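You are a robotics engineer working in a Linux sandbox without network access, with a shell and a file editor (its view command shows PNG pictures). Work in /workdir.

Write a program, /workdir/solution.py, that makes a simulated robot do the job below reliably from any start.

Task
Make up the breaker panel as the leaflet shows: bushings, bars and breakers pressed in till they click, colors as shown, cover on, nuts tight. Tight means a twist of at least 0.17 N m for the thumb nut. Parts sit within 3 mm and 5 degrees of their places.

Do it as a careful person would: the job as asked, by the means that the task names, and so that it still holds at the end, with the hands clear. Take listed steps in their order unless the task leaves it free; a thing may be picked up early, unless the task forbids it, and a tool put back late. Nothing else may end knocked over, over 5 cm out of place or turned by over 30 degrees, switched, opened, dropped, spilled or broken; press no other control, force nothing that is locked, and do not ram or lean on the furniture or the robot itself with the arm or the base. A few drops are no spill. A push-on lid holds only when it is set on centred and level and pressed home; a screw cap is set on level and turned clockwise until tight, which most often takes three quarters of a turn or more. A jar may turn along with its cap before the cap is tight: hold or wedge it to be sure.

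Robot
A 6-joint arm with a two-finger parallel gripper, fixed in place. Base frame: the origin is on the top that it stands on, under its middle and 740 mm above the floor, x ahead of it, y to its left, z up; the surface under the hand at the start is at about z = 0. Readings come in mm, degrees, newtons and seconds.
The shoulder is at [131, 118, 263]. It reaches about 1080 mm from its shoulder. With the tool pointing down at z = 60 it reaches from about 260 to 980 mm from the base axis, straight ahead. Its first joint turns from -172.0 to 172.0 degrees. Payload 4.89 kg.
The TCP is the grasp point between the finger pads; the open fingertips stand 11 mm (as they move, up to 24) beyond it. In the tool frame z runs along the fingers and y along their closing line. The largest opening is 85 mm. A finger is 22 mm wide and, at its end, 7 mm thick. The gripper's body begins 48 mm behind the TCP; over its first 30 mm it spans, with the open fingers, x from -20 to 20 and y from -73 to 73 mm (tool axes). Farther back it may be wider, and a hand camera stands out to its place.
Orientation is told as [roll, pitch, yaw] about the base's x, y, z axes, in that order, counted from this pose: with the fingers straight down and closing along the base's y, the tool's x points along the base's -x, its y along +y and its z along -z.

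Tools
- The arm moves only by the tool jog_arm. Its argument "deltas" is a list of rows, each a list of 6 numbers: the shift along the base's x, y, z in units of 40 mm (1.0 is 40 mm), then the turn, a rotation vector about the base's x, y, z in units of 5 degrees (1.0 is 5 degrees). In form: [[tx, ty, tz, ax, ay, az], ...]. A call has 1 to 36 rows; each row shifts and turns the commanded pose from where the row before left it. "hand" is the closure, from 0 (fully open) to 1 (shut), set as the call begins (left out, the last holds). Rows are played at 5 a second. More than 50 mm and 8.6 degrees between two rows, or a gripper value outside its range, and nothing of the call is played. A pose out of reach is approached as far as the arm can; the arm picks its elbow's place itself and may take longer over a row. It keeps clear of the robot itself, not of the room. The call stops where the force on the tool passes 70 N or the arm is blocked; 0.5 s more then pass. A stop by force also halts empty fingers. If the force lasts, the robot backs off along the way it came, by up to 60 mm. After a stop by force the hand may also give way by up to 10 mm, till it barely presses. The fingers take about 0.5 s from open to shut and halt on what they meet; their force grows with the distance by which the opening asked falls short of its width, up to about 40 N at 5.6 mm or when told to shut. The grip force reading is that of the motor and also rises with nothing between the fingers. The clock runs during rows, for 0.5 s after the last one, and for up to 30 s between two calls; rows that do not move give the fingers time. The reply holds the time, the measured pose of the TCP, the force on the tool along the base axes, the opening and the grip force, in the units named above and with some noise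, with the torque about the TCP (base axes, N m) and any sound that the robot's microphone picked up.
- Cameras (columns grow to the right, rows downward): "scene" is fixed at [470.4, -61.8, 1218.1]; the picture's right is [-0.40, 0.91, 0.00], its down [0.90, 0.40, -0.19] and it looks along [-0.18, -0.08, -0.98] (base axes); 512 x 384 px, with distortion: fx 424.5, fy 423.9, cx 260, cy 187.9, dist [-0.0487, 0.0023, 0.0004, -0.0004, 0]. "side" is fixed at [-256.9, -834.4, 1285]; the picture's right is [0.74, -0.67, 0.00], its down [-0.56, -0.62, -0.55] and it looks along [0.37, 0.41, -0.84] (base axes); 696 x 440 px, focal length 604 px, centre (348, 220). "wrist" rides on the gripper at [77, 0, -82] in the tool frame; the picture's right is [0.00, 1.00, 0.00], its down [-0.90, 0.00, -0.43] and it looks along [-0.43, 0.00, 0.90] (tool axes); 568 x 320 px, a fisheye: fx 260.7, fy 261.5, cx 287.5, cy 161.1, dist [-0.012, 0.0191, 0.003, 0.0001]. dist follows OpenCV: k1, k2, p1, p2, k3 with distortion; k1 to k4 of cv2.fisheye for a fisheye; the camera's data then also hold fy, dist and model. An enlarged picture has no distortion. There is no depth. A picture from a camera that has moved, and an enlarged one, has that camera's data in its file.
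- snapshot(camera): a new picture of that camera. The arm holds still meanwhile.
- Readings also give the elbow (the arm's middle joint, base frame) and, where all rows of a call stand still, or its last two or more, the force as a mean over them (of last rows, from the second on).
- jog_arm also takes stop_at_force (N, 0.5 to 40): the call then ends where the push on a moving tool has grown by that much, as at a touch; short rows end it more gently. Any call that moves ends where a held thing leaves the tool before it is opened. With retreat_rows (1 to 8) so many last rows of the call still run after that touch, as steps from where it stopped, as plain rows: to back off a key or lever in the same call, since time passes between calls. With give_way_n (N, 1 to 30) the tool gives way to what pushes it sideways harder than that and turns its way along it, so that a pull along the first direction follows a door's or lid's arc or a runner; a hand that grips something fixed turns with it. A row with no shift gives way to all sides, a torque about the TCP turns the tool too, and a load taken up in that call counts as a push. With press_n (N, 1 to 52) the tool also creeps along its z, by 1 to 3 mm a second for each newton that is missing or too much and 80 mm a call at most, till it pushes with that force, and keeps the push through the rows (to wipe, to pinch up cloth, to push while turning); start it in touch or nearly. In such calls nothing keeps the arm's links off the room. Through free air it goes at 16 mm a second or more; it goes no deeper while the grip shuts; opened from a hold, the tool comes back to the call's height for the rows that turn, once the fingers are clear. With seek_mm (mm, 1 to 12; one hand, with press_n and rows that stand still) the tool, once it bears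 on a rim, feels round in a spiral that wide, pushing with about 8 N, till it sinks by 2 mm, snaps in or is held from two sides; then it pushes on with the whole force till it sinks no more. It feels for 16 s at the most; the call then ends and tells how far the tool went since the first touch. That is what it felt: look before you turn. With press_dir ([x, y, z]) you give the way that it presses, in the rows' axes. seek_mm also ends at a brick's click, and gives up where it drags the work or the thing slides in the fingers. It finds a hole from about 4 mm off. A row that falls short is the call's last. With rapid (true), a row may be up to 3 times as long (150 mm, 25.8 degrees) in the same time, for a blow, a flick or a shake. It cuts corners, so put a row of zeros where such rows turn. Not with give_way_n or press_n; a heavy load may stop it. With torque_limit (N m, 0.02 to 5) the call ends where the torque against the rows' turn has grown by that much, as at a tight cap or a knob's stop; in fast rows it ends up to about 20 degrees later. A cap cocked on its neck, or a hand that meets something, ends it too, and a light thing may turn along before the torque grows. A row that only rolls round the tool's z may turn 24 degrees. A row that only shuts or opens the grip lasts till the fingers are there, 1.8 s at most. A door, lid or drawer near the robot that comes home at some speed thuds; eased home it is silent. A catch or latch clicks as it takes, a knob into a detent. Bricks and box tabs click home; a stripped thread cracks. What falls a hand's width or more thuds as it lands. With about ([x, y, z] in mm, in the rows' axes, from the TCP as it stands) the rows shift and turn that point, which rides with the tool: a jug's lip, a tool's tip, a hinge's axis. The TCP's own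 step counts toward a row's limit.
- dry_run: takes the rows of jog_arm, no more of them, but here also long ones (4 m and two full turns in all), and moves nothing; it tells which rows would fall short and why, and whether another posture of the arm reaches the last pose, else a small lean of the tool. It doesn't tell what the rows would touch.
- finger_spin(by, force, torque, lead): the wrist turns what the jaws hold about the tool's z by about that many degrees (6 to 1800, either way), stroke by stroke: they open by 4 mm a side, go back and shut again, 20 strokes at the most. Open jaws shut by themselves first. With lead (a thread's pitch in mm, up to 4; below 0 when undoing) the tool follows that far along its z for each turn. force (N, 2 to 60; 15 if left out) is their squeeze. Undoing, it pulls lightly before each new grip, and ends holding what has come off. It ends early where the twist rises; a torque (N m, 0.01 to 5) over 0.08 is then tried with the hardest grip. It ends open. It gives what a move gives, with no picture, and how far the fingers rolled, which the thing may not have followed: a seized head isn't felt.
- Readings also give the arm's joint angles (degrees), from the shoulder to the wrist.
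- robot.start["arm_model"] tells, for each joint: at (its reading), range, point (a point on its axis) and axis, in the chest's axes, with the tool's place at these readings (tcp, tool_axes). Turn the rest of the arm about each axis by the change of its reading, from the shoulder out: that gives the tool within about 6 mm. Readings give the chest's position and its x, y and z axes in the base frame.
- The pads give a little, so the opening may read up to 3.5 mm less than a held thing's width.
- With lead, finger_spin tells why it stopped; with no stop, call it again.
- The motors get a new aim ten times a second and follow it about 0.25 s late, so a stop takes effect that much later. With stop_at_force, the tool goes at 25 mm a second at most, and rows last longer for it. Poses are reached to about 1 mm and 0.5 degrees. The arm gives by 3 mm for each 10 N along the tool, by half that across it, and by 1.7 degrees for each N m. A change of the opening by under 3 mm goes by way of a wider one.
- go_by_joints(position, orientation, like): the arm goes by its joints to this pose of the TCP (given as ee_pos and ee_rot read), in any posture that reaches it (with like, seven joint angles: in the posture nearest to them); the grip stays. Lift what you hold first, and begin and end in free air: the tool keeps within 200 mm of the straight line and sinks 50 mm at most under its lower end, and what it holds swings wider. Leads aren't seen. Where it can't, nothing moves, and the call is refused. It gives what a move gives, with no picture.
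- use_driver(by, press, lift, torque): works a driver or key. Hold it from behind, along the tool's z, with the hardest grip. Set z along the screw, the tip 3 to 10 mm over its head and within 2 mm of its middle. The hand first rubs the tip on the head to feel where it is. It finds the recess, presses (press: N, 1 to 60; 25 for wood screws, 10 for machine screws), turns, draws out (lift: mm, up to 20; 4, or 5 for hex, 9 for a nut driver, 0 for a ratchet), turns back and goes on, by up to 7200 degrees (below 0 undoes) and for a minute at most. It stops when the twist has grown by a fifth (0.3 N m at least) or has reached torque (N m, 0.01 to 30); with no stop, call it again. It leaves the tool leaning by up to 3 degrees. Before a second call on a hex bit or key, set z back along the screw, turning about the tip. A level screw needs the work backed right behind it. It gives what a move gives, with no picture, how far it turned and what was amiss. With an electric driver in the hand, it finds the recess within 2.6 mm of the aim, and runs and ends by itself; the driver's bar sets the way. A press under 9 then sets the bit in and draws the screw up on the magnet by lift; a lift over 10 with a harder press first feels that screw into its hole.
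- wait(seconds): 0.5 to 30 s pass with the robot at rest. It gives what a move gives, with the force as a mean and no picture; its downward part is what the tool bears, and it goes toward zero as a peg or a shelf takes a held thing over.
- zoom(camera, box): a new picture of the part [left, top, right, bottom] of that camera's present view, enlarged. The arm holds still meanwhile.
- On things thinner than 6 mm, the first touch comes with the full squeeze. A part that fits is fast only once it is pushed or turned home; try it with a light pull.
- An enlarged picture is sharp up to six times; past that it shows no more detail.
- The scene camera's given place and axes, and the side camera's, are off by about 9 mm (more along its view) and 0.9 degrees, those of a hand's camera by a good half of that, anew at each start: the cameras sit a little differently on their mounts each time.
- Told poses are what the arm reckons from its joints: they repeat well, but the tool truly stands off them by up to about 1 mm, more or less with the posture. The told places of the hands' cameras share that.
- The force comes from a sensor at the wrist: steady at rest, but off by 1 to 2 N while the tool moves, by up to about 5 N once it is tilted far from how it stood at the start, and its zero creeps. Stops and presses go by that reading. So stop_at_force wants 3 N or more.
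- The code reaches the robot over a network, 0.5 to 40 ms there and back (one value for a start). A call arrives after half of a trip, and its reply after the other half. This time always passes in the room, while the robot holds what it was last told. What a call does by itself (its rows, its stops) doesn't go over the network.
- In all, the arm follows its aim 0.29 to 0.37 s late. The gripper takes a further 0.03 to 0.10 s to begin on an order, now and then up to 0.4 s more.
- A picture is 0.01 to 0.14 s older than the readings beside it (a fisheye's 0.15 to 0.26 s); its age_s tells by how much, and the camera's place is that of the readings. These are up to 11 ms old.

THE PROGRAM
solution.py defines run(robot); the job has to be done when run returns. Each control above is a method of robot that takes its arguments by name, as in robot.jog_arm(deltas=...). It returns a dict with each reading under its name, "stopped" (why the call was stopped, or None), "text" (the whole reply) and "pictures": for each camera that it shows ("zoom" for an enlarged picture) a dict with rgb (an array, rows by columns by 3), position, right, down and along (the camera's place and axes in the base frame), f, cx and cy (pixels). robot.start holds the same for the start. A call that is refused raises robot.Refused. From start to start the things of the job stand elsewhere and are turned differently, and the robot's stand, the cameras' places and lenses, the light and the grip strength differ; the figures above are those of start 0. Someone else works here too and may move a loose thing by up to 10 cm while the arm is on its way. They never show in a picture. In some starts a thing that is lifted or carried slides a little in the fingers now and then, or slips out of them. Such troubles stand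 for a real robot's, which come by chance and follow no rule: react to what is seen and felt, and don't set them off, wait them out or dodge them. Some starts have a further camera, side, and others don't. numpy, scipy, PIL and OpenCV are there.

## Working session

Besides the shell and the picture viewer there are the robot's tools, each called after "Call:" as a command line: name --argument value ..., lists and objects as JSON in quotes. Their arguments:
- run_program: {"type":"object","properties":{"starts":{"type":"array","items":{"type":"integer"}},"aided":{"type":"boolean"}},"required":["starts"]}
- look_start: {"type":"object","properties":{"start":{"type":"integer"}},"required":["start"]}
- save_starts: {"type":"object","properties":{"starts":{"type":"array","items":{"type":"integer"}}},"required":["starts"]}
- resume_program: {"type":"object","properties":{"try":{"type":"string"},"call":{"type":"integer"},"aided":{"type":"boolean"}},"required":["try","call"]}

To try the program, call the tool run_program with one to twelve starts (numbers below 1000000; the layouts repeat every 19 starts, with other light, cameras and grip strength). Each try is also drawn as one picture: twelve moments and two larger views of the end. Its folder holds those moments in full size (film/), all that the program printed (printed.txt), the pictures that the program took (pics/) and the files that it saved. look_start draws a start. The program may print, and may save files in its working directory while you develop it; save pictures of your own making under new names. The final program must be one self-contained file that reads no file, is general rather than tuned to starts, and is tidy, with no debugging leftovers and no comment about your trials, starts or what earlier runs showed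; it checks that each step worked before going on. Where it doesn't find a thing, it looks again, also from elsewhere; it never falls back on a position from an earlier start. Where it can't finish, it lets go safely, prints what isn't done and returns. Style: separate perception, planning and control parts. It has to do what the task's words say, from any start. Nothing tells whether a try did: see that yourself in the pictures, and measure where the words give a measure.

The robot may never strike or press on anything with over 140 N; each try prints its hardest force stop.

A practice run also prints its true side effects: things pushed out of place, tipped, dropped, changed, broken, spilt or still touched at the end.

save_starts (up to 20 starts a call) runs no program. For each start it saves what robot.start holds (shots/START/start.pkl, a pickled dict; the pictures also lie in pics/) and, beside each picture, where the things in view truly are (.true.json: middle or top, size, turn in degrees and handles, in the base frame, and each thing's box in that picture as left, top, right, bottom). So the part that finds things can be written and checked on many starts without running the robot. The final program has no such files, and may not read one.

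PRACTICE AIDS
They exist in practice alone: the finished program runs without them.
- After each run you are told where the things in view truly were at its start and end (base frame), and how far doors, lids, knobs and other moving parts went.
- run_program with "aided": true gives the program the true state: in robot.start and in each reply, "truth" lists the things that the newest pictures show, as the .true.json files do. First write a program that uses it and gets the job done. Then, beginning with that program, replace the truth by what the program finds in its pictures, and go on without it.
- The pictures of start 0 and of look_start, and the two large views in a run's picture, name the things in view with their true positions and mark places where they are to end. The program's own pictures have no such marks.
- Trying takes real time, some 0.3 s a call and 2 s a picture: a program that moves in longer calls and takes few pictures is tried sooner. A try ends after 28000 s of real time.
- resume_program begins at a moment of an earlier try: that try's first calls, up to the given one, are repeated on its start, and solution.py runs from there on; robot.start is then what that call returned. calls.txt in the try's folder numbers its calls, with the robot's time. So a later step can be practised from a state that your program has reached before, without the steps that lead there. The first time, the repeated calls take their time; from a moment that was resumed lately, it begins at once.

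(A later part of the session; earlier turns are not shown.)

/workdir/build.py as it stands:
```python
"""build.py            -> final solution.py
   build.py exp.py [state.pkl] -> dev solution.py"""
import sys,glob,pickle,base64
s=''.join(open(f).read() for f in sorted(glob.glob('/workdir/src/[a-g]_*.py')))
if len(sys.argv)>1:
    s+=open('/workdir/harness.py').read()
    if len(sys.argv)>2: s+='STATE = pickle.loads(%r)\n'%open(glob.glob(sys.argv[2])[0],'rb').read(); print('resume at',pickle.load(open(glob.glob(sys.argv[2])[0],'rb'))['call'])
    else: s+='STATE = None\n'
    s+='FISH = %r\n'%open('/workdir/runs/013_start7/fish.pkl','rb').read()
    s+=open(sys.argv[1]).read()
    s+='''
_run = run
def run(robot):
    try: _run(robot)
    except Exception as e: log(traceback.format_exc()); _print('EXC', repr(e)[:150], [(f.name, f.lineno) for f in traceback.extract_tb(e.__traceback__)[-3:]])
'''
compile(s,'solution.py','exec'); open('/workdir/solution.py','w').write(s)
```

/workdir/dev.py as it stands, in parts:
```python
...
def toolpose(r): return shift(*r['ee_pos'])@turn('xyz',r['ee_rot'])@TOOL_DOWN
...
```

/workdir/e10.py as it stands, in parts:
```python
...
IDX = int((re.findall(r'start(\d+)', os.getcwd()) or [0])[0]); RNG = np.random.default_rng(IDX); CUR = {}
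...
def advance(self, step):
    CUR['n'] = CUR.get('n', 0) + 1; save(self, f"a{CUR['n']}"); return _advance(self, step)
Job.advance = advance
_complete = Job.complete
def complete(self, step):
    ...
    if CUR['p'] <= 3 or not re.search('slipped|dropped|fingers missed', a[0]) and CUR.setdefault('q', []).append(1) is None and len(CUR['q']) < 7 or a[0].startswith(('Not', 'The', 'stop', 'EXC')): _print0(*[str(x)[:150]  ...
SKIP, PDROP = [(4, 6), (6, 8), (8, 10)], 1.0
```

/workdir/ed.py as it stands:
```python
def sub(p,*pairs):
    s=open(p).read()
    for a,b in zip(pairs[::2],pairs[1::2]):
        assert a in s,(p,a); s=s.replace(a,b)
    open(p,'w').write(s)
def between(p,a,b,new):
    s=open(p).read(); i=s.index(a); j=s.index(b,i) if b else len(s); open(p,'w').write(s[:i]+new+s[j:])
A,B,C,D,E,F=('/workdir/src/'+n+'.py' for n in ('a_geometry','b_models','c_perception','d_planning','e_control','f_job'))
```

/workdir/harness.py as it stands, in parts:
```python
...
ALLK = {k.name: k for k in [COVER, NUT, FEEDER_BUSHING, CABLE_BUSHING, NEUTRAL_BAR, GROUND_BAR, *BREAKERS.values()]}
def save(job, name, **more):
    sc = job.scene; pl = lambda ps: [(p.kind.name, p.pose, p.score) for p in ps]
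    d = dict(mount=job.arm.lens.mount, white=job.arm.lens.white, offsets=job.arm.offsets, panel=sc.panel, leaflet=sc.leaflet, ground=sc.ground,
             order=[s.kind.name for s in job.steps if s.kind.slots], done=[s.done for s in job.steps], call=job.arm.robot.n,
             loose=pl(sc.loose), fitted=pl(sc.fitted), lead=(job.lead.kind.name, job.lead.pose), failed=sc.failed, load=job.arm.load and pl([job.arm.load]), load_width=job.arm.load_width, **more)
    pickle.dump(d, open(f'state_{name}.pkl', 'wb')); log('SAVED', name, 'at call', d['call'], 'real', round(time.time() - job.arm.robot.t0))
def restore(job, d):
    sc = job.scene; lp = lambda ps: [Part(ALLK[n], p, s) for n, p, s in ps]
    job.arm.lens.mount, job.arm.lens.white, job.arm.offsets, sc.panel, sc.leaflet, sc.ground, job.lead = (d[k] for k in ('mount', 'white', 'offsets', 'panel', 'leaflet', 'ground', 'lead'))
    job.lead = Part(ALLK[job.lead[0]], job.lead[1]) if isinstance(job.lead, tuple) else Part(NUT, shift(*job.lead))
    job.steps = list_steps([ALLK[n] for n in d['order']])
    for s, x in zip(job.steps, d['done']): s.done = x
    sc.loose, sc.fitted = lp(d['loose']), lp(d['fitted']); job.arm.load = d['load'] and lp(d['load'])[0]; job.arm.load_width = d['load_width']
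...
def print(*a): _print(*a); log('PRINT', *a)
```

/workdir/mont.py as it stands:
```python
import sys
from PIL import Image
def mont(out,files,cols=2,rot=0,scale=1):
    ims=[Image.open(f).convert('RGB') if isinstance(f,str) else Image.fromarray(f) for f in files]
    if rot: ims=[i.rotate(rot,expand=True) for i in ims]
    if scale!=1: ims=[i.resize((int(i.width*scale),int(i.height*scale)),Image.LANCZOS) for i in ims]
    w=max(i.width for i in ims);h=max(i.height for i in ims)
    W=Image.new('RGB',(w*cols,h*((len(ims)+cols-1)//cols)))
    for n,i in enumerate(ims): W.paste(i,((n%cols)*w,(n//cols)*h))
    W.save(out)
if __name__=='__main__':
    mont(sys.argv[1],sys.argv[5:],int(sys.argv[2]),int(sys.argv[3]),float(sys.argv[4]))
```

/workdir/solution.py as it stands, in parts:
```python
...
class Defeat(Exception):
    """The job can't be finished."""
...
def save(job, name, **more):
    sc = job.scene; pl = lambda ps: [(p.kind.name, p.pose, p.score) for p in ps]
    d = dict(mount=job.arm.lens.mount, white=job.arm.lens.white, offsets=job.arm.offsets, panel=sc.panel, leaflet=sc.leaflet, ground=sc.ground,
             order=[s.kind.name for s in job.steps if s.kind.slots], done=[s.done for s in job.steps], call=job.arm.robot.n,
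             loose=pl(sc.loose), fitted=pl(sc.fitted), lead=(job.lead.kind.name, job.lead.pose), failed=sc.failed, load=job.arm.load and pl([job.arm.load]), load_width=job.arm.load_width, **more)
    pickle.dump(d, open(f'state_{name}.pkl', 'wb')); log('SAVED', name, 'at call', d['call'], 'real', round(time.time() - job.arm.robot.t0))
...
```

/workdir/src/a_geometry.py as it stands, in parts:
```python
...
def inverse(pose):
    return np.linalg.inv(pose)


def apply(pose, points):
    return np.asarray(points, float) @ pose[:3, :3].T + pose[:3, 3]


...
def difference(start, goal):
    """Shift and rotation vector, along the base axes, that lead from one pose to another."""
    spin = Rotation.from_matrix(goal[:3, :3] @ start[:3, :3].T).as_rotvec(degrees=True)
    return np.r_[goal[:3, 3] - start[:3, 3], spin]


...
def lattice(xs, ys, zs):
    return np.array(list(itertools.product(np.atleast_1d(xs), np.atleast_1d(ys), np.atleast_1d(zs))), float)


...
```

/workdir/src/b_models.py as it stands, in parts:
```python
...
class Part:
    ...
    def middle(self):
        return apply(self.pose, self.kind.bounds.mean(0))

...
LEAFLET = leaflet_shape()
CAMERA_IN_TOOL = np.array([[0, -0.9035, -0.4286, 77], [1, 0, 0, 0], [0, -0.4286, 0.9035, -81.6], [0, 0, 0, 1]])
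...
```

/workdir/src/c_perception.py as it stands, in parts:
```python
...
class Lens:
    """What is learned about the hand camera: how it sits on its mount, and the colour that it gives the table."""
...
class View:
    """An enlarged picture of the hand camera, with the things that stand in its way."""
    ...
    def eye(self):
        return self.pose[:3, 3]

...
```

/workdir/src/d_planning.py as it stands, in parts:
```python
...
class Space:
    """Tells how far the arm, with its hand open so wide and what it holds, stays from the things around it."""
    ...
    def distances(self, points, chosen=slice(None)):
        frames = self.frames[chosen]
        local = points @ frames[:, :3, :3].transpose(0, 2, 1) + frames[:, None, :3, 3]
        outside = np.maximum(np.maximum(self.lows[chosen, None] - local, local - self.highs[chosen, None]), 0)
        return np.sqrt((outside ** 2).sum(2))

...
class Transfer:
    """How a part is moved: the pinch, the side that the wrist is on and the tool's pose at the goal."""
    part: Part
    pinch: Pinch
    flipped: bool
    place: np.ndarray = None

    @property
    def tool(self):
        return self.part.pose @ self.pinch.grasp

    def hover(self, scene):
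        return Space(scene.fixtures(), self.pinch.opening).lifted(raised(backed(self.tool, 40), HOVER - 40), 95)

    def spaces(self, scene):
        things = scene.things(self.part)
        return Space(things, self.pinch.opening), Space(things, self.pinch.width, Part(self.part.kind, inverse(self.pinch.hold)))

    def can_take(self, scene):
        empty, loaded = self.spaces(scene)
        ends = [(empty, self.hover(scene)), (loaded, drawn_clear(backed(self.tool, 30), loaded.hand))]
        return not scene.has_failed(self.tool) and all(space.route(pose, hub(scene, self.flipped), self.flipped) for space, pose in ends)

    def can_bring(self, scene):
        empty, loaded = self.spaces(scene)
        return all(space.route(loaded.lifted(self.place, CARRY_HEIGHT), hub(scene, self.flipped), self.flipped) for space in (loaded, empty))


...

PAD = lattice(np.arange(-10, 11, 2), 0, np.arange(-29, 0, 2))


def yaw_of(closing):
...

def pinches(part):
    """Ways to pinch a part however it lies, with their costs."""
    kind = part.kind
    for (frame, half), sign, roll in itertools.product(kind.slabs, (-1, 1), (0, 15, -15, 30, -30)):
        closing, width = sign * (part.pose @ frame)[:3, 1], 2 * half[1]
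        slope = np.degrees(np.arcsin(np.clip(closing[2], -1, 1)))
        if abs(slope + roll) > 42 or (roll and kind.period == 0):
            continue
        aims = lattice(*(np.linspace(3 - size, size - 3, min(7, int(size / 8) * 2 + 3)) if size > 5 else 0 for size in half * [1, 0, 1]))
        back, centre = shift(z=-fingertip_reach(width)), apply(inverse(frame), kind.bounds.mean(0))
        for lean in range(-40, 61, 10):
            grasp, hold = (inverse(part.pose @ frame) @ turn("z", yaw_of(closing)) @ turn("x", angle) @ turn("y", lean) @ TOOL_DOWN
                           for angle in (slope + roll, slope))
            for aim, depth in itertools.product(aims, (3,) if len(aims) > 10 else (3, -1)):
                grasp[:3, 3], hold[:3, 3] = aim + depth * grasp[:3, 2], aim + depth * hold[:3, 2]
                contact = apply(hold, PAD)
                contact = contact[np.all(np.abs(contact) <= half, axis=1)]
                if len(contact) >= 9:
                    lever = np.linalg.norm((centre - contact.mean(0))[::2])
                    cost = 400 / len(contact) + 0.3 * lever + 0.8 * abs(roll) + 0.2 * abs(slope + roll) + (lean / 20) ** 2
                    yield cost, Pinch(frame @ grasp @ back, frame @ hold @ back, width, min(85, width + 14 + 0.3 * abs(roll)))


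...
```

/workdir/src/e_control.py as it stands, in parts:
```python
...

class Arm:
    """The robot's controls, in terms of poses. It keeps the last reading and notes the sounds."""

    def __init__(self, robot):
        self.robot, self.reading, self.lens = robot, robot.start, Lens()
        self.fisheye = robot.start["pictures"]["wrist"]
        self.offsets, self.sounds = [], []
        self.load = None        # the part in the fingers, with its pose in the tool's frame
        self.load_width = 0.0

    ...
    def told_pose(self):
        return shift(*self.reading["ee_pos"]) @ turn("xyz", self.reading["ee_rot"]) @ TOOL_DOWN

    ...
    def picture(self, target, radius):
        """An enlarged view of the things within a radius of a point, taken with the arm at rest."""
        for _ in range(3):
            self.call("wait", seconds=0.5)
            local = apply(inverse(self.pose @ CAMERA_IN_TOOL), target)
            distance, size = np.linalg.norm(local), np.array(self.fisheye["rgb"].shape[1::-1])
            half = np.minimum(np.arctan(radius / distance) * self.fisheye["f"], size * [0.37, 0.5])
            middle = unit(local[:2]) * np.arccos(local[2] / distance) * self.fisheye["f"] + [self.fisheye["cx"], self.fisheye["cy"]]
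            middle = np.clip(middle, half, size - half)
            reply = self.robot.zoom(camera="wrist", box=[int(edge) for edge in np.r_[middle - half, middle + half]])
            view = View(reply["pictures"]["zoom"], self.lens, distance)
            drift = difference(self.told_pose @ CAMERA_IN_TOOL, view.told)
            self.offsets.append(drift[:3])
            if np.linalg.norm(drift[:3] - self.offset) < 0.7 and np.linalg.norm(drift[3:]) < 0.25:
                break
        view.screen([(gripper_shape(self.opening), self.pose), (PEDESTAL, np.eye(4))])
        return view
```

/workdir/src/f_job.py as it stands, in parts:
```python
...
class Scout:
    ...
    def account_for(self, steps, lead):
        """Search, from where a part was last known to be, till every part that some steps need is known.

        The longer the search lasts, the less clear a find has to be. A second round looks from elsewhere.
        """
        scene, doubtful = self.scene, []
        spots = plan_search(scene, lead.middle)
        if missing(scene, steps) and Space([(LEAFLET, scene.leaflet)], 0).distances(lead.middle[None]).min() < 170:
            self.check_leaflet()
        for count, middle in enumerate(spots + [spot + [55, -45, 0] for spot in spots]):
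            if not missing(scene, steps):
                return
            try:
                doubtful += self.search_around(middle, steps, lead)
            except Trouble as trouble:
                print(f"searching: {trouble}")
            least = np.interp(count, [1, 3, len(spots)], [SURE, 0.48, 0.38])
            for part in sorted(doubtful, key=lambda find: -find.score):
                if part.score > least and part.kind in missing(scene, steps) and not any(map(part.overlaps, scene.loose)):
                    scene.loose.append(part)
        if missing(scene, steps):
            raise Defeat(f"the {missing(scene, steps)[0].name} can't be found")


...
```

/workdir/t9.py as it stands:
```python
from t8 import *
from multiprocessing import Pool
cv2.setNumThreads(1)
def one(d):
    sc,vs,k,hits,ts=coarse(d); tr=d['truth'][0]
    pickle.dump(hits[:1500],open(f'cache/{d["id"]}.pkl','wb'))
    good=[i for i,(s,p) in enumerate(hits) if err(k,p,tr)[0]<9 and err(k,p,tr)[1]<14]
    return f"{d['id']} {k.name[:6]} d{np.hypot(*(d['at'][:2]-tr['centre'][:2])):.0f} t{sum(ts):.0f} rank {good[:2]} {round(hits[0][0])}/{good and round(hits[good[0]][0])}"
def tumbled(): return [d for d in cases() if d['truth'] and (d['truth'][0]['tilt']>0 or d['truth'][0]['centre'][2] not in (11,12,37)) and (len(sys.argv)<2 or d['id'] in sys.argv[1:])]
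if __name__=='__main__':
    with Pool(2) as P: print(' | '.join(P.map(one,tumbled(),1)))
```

```bash
cd /workdir && cat > t14.py <<'E'
from dev import *
import os
for run in sorted(glob.glob('runs/02[256]_*')):
    A=[];b=[];w=[]
    for f in sorted(glob.glob(f'{run}/z0*.pkl'))[:70]:
        d=pickle.load(open(f,'rb')); p=list(d['pictures'].values())[0]; v=View(p,Lens(),300); T=toolpose(d['last'])
        dr=difference(T@CAMERA_IN_TOOL,v.told); A.append(np.c_[np.eye(3),T[:3,:3]]); b.append(dr[:3]); w.append(dr[3:])
    if not A: continue
    A=np.vstack(A);b=np.concatenate(b); r=least_squares(lambda x:A@x-b,np.zeros(6),loss='cauchy',f_scale=.2); 
    r0=least_squares(lambda x:A[:,:3]@x-b,np.zeros(3),loss='cauchy',f_scale=.2)
    print(run[5:],r.x,'res',np.percentile(np.abs(r.fun),[50,90]),'base only',r0.x,np.percentile(np.abs(r0.fun),[50,90]),np.median(w,0))
E
python t14.py
```

```text
022_start0 [ 0.2  -0.87 -0.06 -0.09 -0.04 -0.01] res [0.11 0.24] base only [ 0.23 -0.92 -0.06] [0.11 0.26] [-0.07  0.04  0.02]
022_start1 [-0.28 -0.86  0.11 -0.07 -0.07  0.13] res [0.07 0.22] base only [-0.28 -0.91 -0.03] [0.06 0.24] [-0.1  -0.09  0.12]
022_start10 [-0.72 -0.07  0.16  0.87 -0.03  0.68] res [0.09 0.27] base only [-1.51 -0.12 -0.42] [0.31 1.01] [ 0.05 -0.05 -0.05]
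022_start11 [ 0.8   0.32  0.33 -0.17 -0.    0.35] res [0.1  0.25] base only [ 0.82  0.3  -0.05] [0.11 0.27] [-0.05 -0.04  0.03]
022_start12 [-0.43  0.98 -0.02 -0.07 -0.01  0.04] res [0.09 0.26] base only [-0.4   0.96 -0.06] [0.1  0.25] [ 0.04 -0.05  0.03]
022_start2 [-0.77 -0.65 -0.08 -0.09  0.02 -0.05] res [0.09 0.24] base only [-0.71 -0.67 -0.05] [0.1  0.27] [-0.05 -0.03 -0.02]
022_start3 [-0.94 -0.56 -0.04 -0.06 -0.01  0.02] res [0.11 0.25] base only [-0.92 -0.58 -0.06] [0.11 0.26] [ 0.13 -0.08 -0.05]
022_start4 [ 0.22  0.96  0.01 -0.06  0.01  0.01] res [0.11 0.29] base only [ 0.24  0.94 -0.01] [0.11 0.3 ] [ 0.   -0.03  0.05]
022_start5 [-0.72  0.74  0.17 -0.1  -0.01  0.12] res [0.09 0.24] base only [-0.68  0.71  0.03] [0.1  0.25] [-0.   -0.12  0.03]
022_start6 [ 0.4   0.67  0.09 -0.05 -0.03  0.16] res [0.12 0.26] base only [ 0.4   0.66 -0.07] [0.12 0.25] [ 0.09  0.   -0.03]
022_start8 [-0.55 -0.68 -0.07 -0.09 -0.04 -0.03] res [0.11 0.26] base only [-0.5  -0.7  -0.06] [0.12 0.29] [ 0.07  0.01 -0.09]
022_start9 [ 0.44  1.1   0.31 -0.24 -0.07  0.32] res [0.07 0.26] base only [ 0.48  1.03 -0.07] [0.1  0.27] [ 0.03 -0.23 -0.06]
025_start24 [0.66 0.74 0.1  0.38 0.01 0.38] res [0.1  0.26] base only [ 0.41  0.85 -0.18] [0.16 0.45] [-0.1  -0.18  0.03]
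025_start25 [ 0.92  0.27  0.01 -0.08  0.03  0.06] res [0.1  0.26] base only [ 0.96  0.27 -0.05] [0.1  0.29] [-0.11 -0.07 -0.01]
025_start26 [ 0.23  1.08  0.04 -0.11  0.03  0.05] res [0.12 0.26] base only [ 0.29  1.06 -0.03] [0.12 0.29] [-0.01 -0.09 -0.02]
025_start27 [-0.93  0.52  0.06 -0.13 -0.03  0.08] res [0.09 0.23] base only [-0.9   0.49 -0.03] [0.11 0.24] [-0.05 -0.11 -0.05]
025_start28 [-0.69  0.59  0.    0.24  0.    0.22] res [0.1  0.25] base only [-0.79  0.71 -0.18] [0.14 0.35] [ 0.03  0.01 -0.1 ]
025_start29 [ 0.11 -0.89  0.13 -0.09 -0.02  0.12] res [0.11 0.28] base only [ 0.13 -0.91  0.01] [0.11 0.28] [-0.07 -0.02  0.  ]
025_start30 [ 0.64  0.7   0.08 -0.11  0.03  0.09] res [0.12 0.27] base only [ 0.69  0.69 -0.02] [0.12 0.3 ] [-0.07 -0.01  0.05]
025_start31 [-0.06  0.76 -0.08 -0.07  0.01 -0.02] res [0.1  0.29] base only [-0.03  0.75 -0.07] [0.1  0.28] [-0.01 -0.1   0.  ]
025_start32 [ 0.79  0.59  0.06 -0.11 -0.03  0.09] res [0.12 0.29] base only [ 0.81  0.55 -0.05] [0.11 0.3 ] [-0.09 -0.12  0.11]
025_start33 [ 0.9   0.61  0.15 -0.18  0.01  0.13] res [0.12 0.26] base only [0.95 0.56 0.01] [0.13 0.29] [-0.08  0.02 -0.1 ]
025_start34 [ 0.71  0.32 -0.1  -0.09  0.03 -0.08] res [0.1  0.27] base only [ 0.76  0.29 -0.04] [0.11 0.27] [-0.15 -0.02 -0.07]
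025_start35 [ 1.01  0.23  0.16 -0.09  0.04  0.18] res [0.11 0.26] base only [ 1.05  0.21 -0.02] [0.11 0.27] [-0.08  0.03 -0.08]
026_start36 [ 0.75 -0.51  0.18 -0.11  0.08  0.2 ] res [0.13 0.35] base only [ 0.86 -0.5  -0.03] [0.14 0.33] [-0.26 -0.2  -0.02]
026_start37 [ 0.45  0.64  0.21 -0.49  0.02  1.01] res [0.08 0.25] base only [ 0.47  0.61 -0.84] [0.14 0.46] [-0.1  -0.08  0.04]
026_start38 [-0.35  0.92  0.02 -1.64  0.09  3.19] res [0.11 0.25] base only [-0.25  0.88 -3.3 ] [0.33 1.56] [-0.04 -0.08 -0.05]
```

```bash
cd /workdir && python - <<'E'
from ed import *
sub(E,'''        self.offsets, self.sounds = [], []
''','''        self.drifts, self.sounds = [], []
        self.offset = np.zeros(3)   # from the tool's told places to the frame of the pictures, which is the one used
''','''    @property
    def offset(self):
        """By how much the camera's told places differ from the tool's; the pictures' frame is the one used."""
        return np.median(self.offsets, axis=0) if self.offsets else np.zeros(3)

''','','''            self.offsets.append(drift[:3])
            if np.linalg.norm(drift[:3] - self.offset) < 0.7 and np.linalg.norm(drift[3:]) < 0.25:
                break
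''','''            self.drifts.append((self.told_pose[:3, :3], drift[:3]))
            self.offset, unexplained = split_drifts(self.drifts)
            if unexplained < 0.7 and np.linalg.norm(drift[3:]) < 0.25:
                break
''','''class Arm:
''','''def split_drifts(drifts):
    """The camera's told places differ from the tool's by a shift in the base frame and by one in the tool's.

    From pairs of the tool's axes and that difference: the first shift, and what is left unexplained of the last pair.
    """
    matrix = np.vstack([np.diag([0.1, 0.1, 2.0, 0.1, 0.1, 0.1])] + [np.c_[np.eye(3), axes] for axes, _ in drifts])
    values = np.concatenate([np.zeros(6)] + [drift for _, drift in drifts])
    fit = least_squares(lambda shifts: matrix @ shifts - values, np.zeros(6), lambda _: matrix.copy(), loss="soft_l1", f_scale=0.3)
    return fit.x[:3], float(np.linalg.norm(fit.fun[-3:]))


class Arm:
''')
sub(D,'''PAD = lattice(np.arange(-10, 11, 2), 0, np.arange(-29, 0, 2))
''','''PAD = lattice(np.arange(-10, 11, 2), 0, np.arange(-29, 0, 2))
THROAT_DEPTH, THROAT_HALF_WIDTH = 42.0, 22.0    # behind the fingertips, where the fingers' inner links begin
''','''                if len(contact) >= 9:
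''','''                if len(contact) >= 9 and not jams(inverse(frame @ hold), kind):
''','''def pinches(part):
''','''def jams(pose, kind):
    """Whether a part, its pose given from the fingertips, reaches in between the fingers' inner links."""
    x, _, z = apply(pose, kind.shape.points).T
    return bool(np.any((np.abs(x) < THROAT_HALF_WIDTH) & (z < -THROAT_DEPTH)))


def pinches(part):
''')
sub(F,'Space([(LEAFLET, scene.leaflet)], 0).distances(lead.middle[None]).min() < 170','Space([(LEAFLET, scene.leaflet)], 0).distances(spots[0][None]).min() < 200')
sub('harness.py','offsets=job.arm.offsets,','offsets=[job.arm.offset], drifts=job.arm.drifts,',
"job.arm.lens.mount, job.arm.lens.white, job.arm.offsets, sc.panel","job.arm.drifts = d.get('drifts', []); job.arm.lens.mount, job.arm.lens.white, offs, sc.panel",
"    job.lead = Part(ALLK","    job.arm.offset = np.median(offs, 0)\n    job.lead = Part(ALLK")
E
cat > t14.py <<'E'
from dev import *
for run in ('026_start38','026_start37','022_start10','025_start24','025_start25'):
    D=[];o=[]
    for f in sorted(glob.glob(f'runs/{run}/z0*.pkl'))[:90]:
        d=pickle.load(open(f,'rb')); p=list(d['pictures'].values())[0]; v=View(p,Lens(),300); T=toolpose(d['last'])
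        D.append((T[:3,:3],difference(T@CAMERA_IN_TOOL,v.told)[:3])); t=time.time(); o.append(split_drifts(D))
    print(run,[o[i][0] for i in (0,7,14,25,-1)],sum(x[1]>.7 for x in o),time.time()-t)
E
python t14.py; cat t12.py; cat ds.py
```

```text
026_start38 [array([-0.05,  0.16, -0.01]), array([-0.32,  0.83, -0.01]), array([-0.35,  0.86, -0.01]), array([-0.39,  0.89, -0.05]), array([-0.31,  0.9 ,  0.01])] 0 0.003154754638671875
026_start37 [array([ 0.16,  0.14, -0.  ]), array([ 0.34,  0.63, -0.  ]), array([0.46, 0.58, 0.01]), array([0.48, 0.66, 0.1 ]), array([0.46, 0.65, 0.08])] 0 0.0018439292907714844
022_start10 [array([-0.51,  0.48, -0.  ]), array([-0.61, -0.01, -0.  ]), array([-0.74, -0.  ,  0.03]), array([-0.71, -0.12,  0.  ]), array([-0.72, -0.03, -0.01])] 0 0.002412557601928711
025_start24 [array([ 0.19,  0.67, -0.  ]), array([ 0.7 ,  0.67, -0.  ]), array([ 0.66,  0.65, -0.02]), array([0.67, 0.66, 0.  ]), array([0.68, 0.72, 0.05])] 0 0.002387523651123047
025_start25 [array([ 0.57,  0.07, -0.  ]), array([1.03, 0.13, 0.  ]), array([ 0.98,  0.17, -0.03]), array([ 1.  ,  0.24, -0.02]), array([ 0.92,  0.27, -0.  ])] 0 0.0019147396087646484
from t9 import *
def three(d):
    sc=scene_of(d); k=ALLK[d['kind']]; s,p=pickle.load(open(f'cache/{d["id"]}f.pkl','rb'))[1]; part=levelled(Part(k,p),sc.table); sc.loose.append(part)
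    steps=list_steps([ALLK[n] for n in d['order']]); st=[s for s in steps if s.kind is k and not any(apart(f.pose,sc.panel@s.place)[0]<1 for f in sc.fitted)][0]
    t=time.time(); o=f"{d['id']} {k.name[:4]} {tilt(p):.0f}:"
    if tilt(p)<20 and k.family!='bar' and plan_fit(sc,st,[part]): return o+' direct'
    T=plan_relocation(sc,part,st)
    if T is None: return o+f' NONE drag {plan_drag(sc,part) is not None} {time.time()-t:.0f}s'
    return o+f" w{T.pinch.width:.0f} lean {180-tilt(T.tool):.0f}>{180-tilt(T.place):.0f} up {(T.place@inverse(T.pinch.hold))[2,:3].round().astype(int)} {time.time()-t:.0f}s"
if __name__=='__main__':
    with Pool(2) as P: print(' | '.join(P.map(three,tumbled(),1)))
from dev import *
import os
def cases():
    out=[]
    for f in sorted(glob.glob('/workdir/runs/02[45]_start*/state_drop*.pkl')):
        run=f.split('/')[-2]; name=f.split('state_')[1][:-4]; d=state(run,name); d['run']=run; d['name']=name
        zs=sorted(int(os.path.basename(z)[1:5]) for z in glob.glob(f'/workdir/runs/{run}/z*.pkl'))
        c0,c1,c2=d['calls']
        pick=lambda a,b:[n for n in zs if a<n<=b and (n+2 not in zs or n+2>b)]
        d['far'],d['near']=pick(c0,c1),pick(c1,c2); d['id']=run[-2:]+'.'+name[-1]; out.append(d)
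    return out
def scene_of(d):
    sc=Scene(); sc.panel,sc.leaflet,sc.ground=d['panel'],d['leaflet'],d['ground']
    sc.loose=[Part(ALLK[n],p,s) for n,p,s in d['loose']]; sc.fitted=[Part(ALLK[n],p,s) for n,p,s in d['fitted']]; return sc
def views_of(d,which):
    out=[]
    for n in d[which]:
        v,T=zview(d['run'],n,d,dist=340 if which=='far' else 230); out.append(v)
    return out
if __name__=='__main__':
    C=[d for d in cases() if d['truth'] and (d['truth'][0]['tilt']>0 or d['truth'][0]['centre'][2] not in (11,12,37))]
    print(len(C),[d['id'] for d in C]); print(C[0]['truth'])
    ims=[]
    for d in C:
        if d['near']:
            v=views_of(d,'near')[0]; im=cv2.resize(draw(v,[]),(284,284),interpolation=cv2.INTER_AREA); cv2.putText(im,d['id'],(2,14),0,.5,(255,255,0),1); ims.append(im)
    mont('v/a.png',ims,7)
```

```bash
cd /workdir && time OMP_NUM_THREADS=1 OPENBLAS_NUM_THREADS=1 python t12.py
```

```text
14.0 cabl 2: w26 lean 10>11 up [0 0 1] 2s | 14.2 main 18: w49 lean 0>18 up [0 0 1] 2s | 14.3 yell 79: w75 lean 20>59 up [0 0 1] 2s | 14.5 cabl 177: w26 lean 30>57 up [1 0 0] 1s | 24.0 cabl 70: w22 lean 20>5 up [1 0 0] 3s | 24.2 main 139: w49 lean 30>19 up [-1  0  0] 1s | 25.1 main 10: direct | 25.2 yell 99: w75 lean 50>49 up [0 0 1] 1s | 26.0 neut 0: w9 lean 33>30 up [0 0 1] 3s | 26.1 main 99: w75 lean 50>49 up [0 0 1] 2s | 26.2 yell 92: w75 lean 43>52 up [0 0 1] 2s | 27.0 neut 145: w16 lean 51>46 up [0 1 0] 1s | 27.1 main 11: direct | 27.2 yell 90: w75 lean 40>50 up [0 0 1] 1s | 28.0 grou 4: w9 lean 19>14 up [0 0 1] 2s | 28.1 red  80: w49 lean 36>50 up [0 0 1] 2s | 28.2 blue 91: w75 lean 40>51 up [0 0 1] 1s | 29.0 main 26: w75 lean 46>33 up [0 0 1] 7s | 29.1 yell 86: w75 lean 32>56 up [0 0 1] 2s | 30.0 red  72: w49 lean 18>62 up [0 0 1] 2s | 30.1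 blue 93: w75 lean 43>53 up [0 0 1] 2s | 30.2 yell 29: w24 lean 16>16 up [0 0 1] 1s | 31.0 yell 78: w75 lean 20>58 up [0 0 1] 2s | 31.1 whit 51: w75 lean 22>30 up [0 0 1] 2s | 31.2 gree 87: w75 lean 41>47 up [0 0 1] 3s | 32.0 whit 90: w75 lean 52>41 up [0 0 1] 2s | 32.1 gree 77: w24 lean 39>45 up [0 0 1] 1s | 32.3 blue 90: w75 lean 30>60 up [0 0 1] 2s | 32.4 yell 90: w75 lean 50>40 up [0 0 1] 2s | 33.0 gree 57: w75 lean 17>46 up [0 0 1] 2s | 34.0 cove 6: direct
real	0m28.241s
user	0m52.418s
sys	0m2.471s
```

```bash
cd /workdir && python - <<'E'
from ed import *
sub('e10.py','''save(self, f"a{CUR['n']}"); return''','''save(self, f"a{CUR['n']}")
    if time.time() - self.arm.robot.t0 > LIMIT: raise Defeat('DEV TIME LIMIT')
    return''','SKIP, PDROP = [(4, 6), (6, 8), (8, 10)], 1.0','SKIP, PDROP, LIMIT = [], 0.12 * (IDX % 3 > 0), 3900')
E
python build.py e10.py; tail -32 solution.py | head -26
```

```text
        self.jog((rows[k:] + [STILL] * 2)[:2], hand=closure(self.opening + 6)); self.set_opening(0); raise Trouble('(dropped)')
    return _follow(self, legs, pace, **o)
Arm.follow = follow
_advance = Job.advance
def advance(self, step):
    CUR['n'] = CUR.get('n', 0) + 1; save(self, f"a{CUR['n']}")
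    if time.time() - self.arm.robot.t0 > LIMIT: raise Defeat('DEV TIME LIMIT')
    return _advance(self, step)
Job.advance = advance
_complete = Job.complete
def complete(self, step):
    i = self.steps.index(step); log('STEP', i, step)
    if SKIP and not SKIP[IDX % len(SKIP)][0] <= i < SKIP[IDX % len(SKIP)][1]:
        step.done = True; return
    CUR['drop'] = RNG.random() < PDROP * (0.5 if i < 5 and not SKIP else 1)
    _complete(self, step)
Job.complete = complete
_init = Job.__init__
def init(self, robot):
    _init(self, Spy(robot))
    if STATE: restore(self, STATE); self.prepare = lambda: None; self.scene.failed = STATE['failed']
Job.__init__ = init
_print0 = _print
def _print(*a):
    CUR['p'] = CUR.get('p', 0) + 1
    if CUR['p'] <= 3 or not re.search('slipped|dropped|fingers missed', a[0]) and CUR.setdefault('q', []).append(1) is None and len(CUR['q']) < 7 or a[0].startswith(('Not', 'The', 'stop', 'EXC')): _print0(*[str(x)[:150] for x in a])
```

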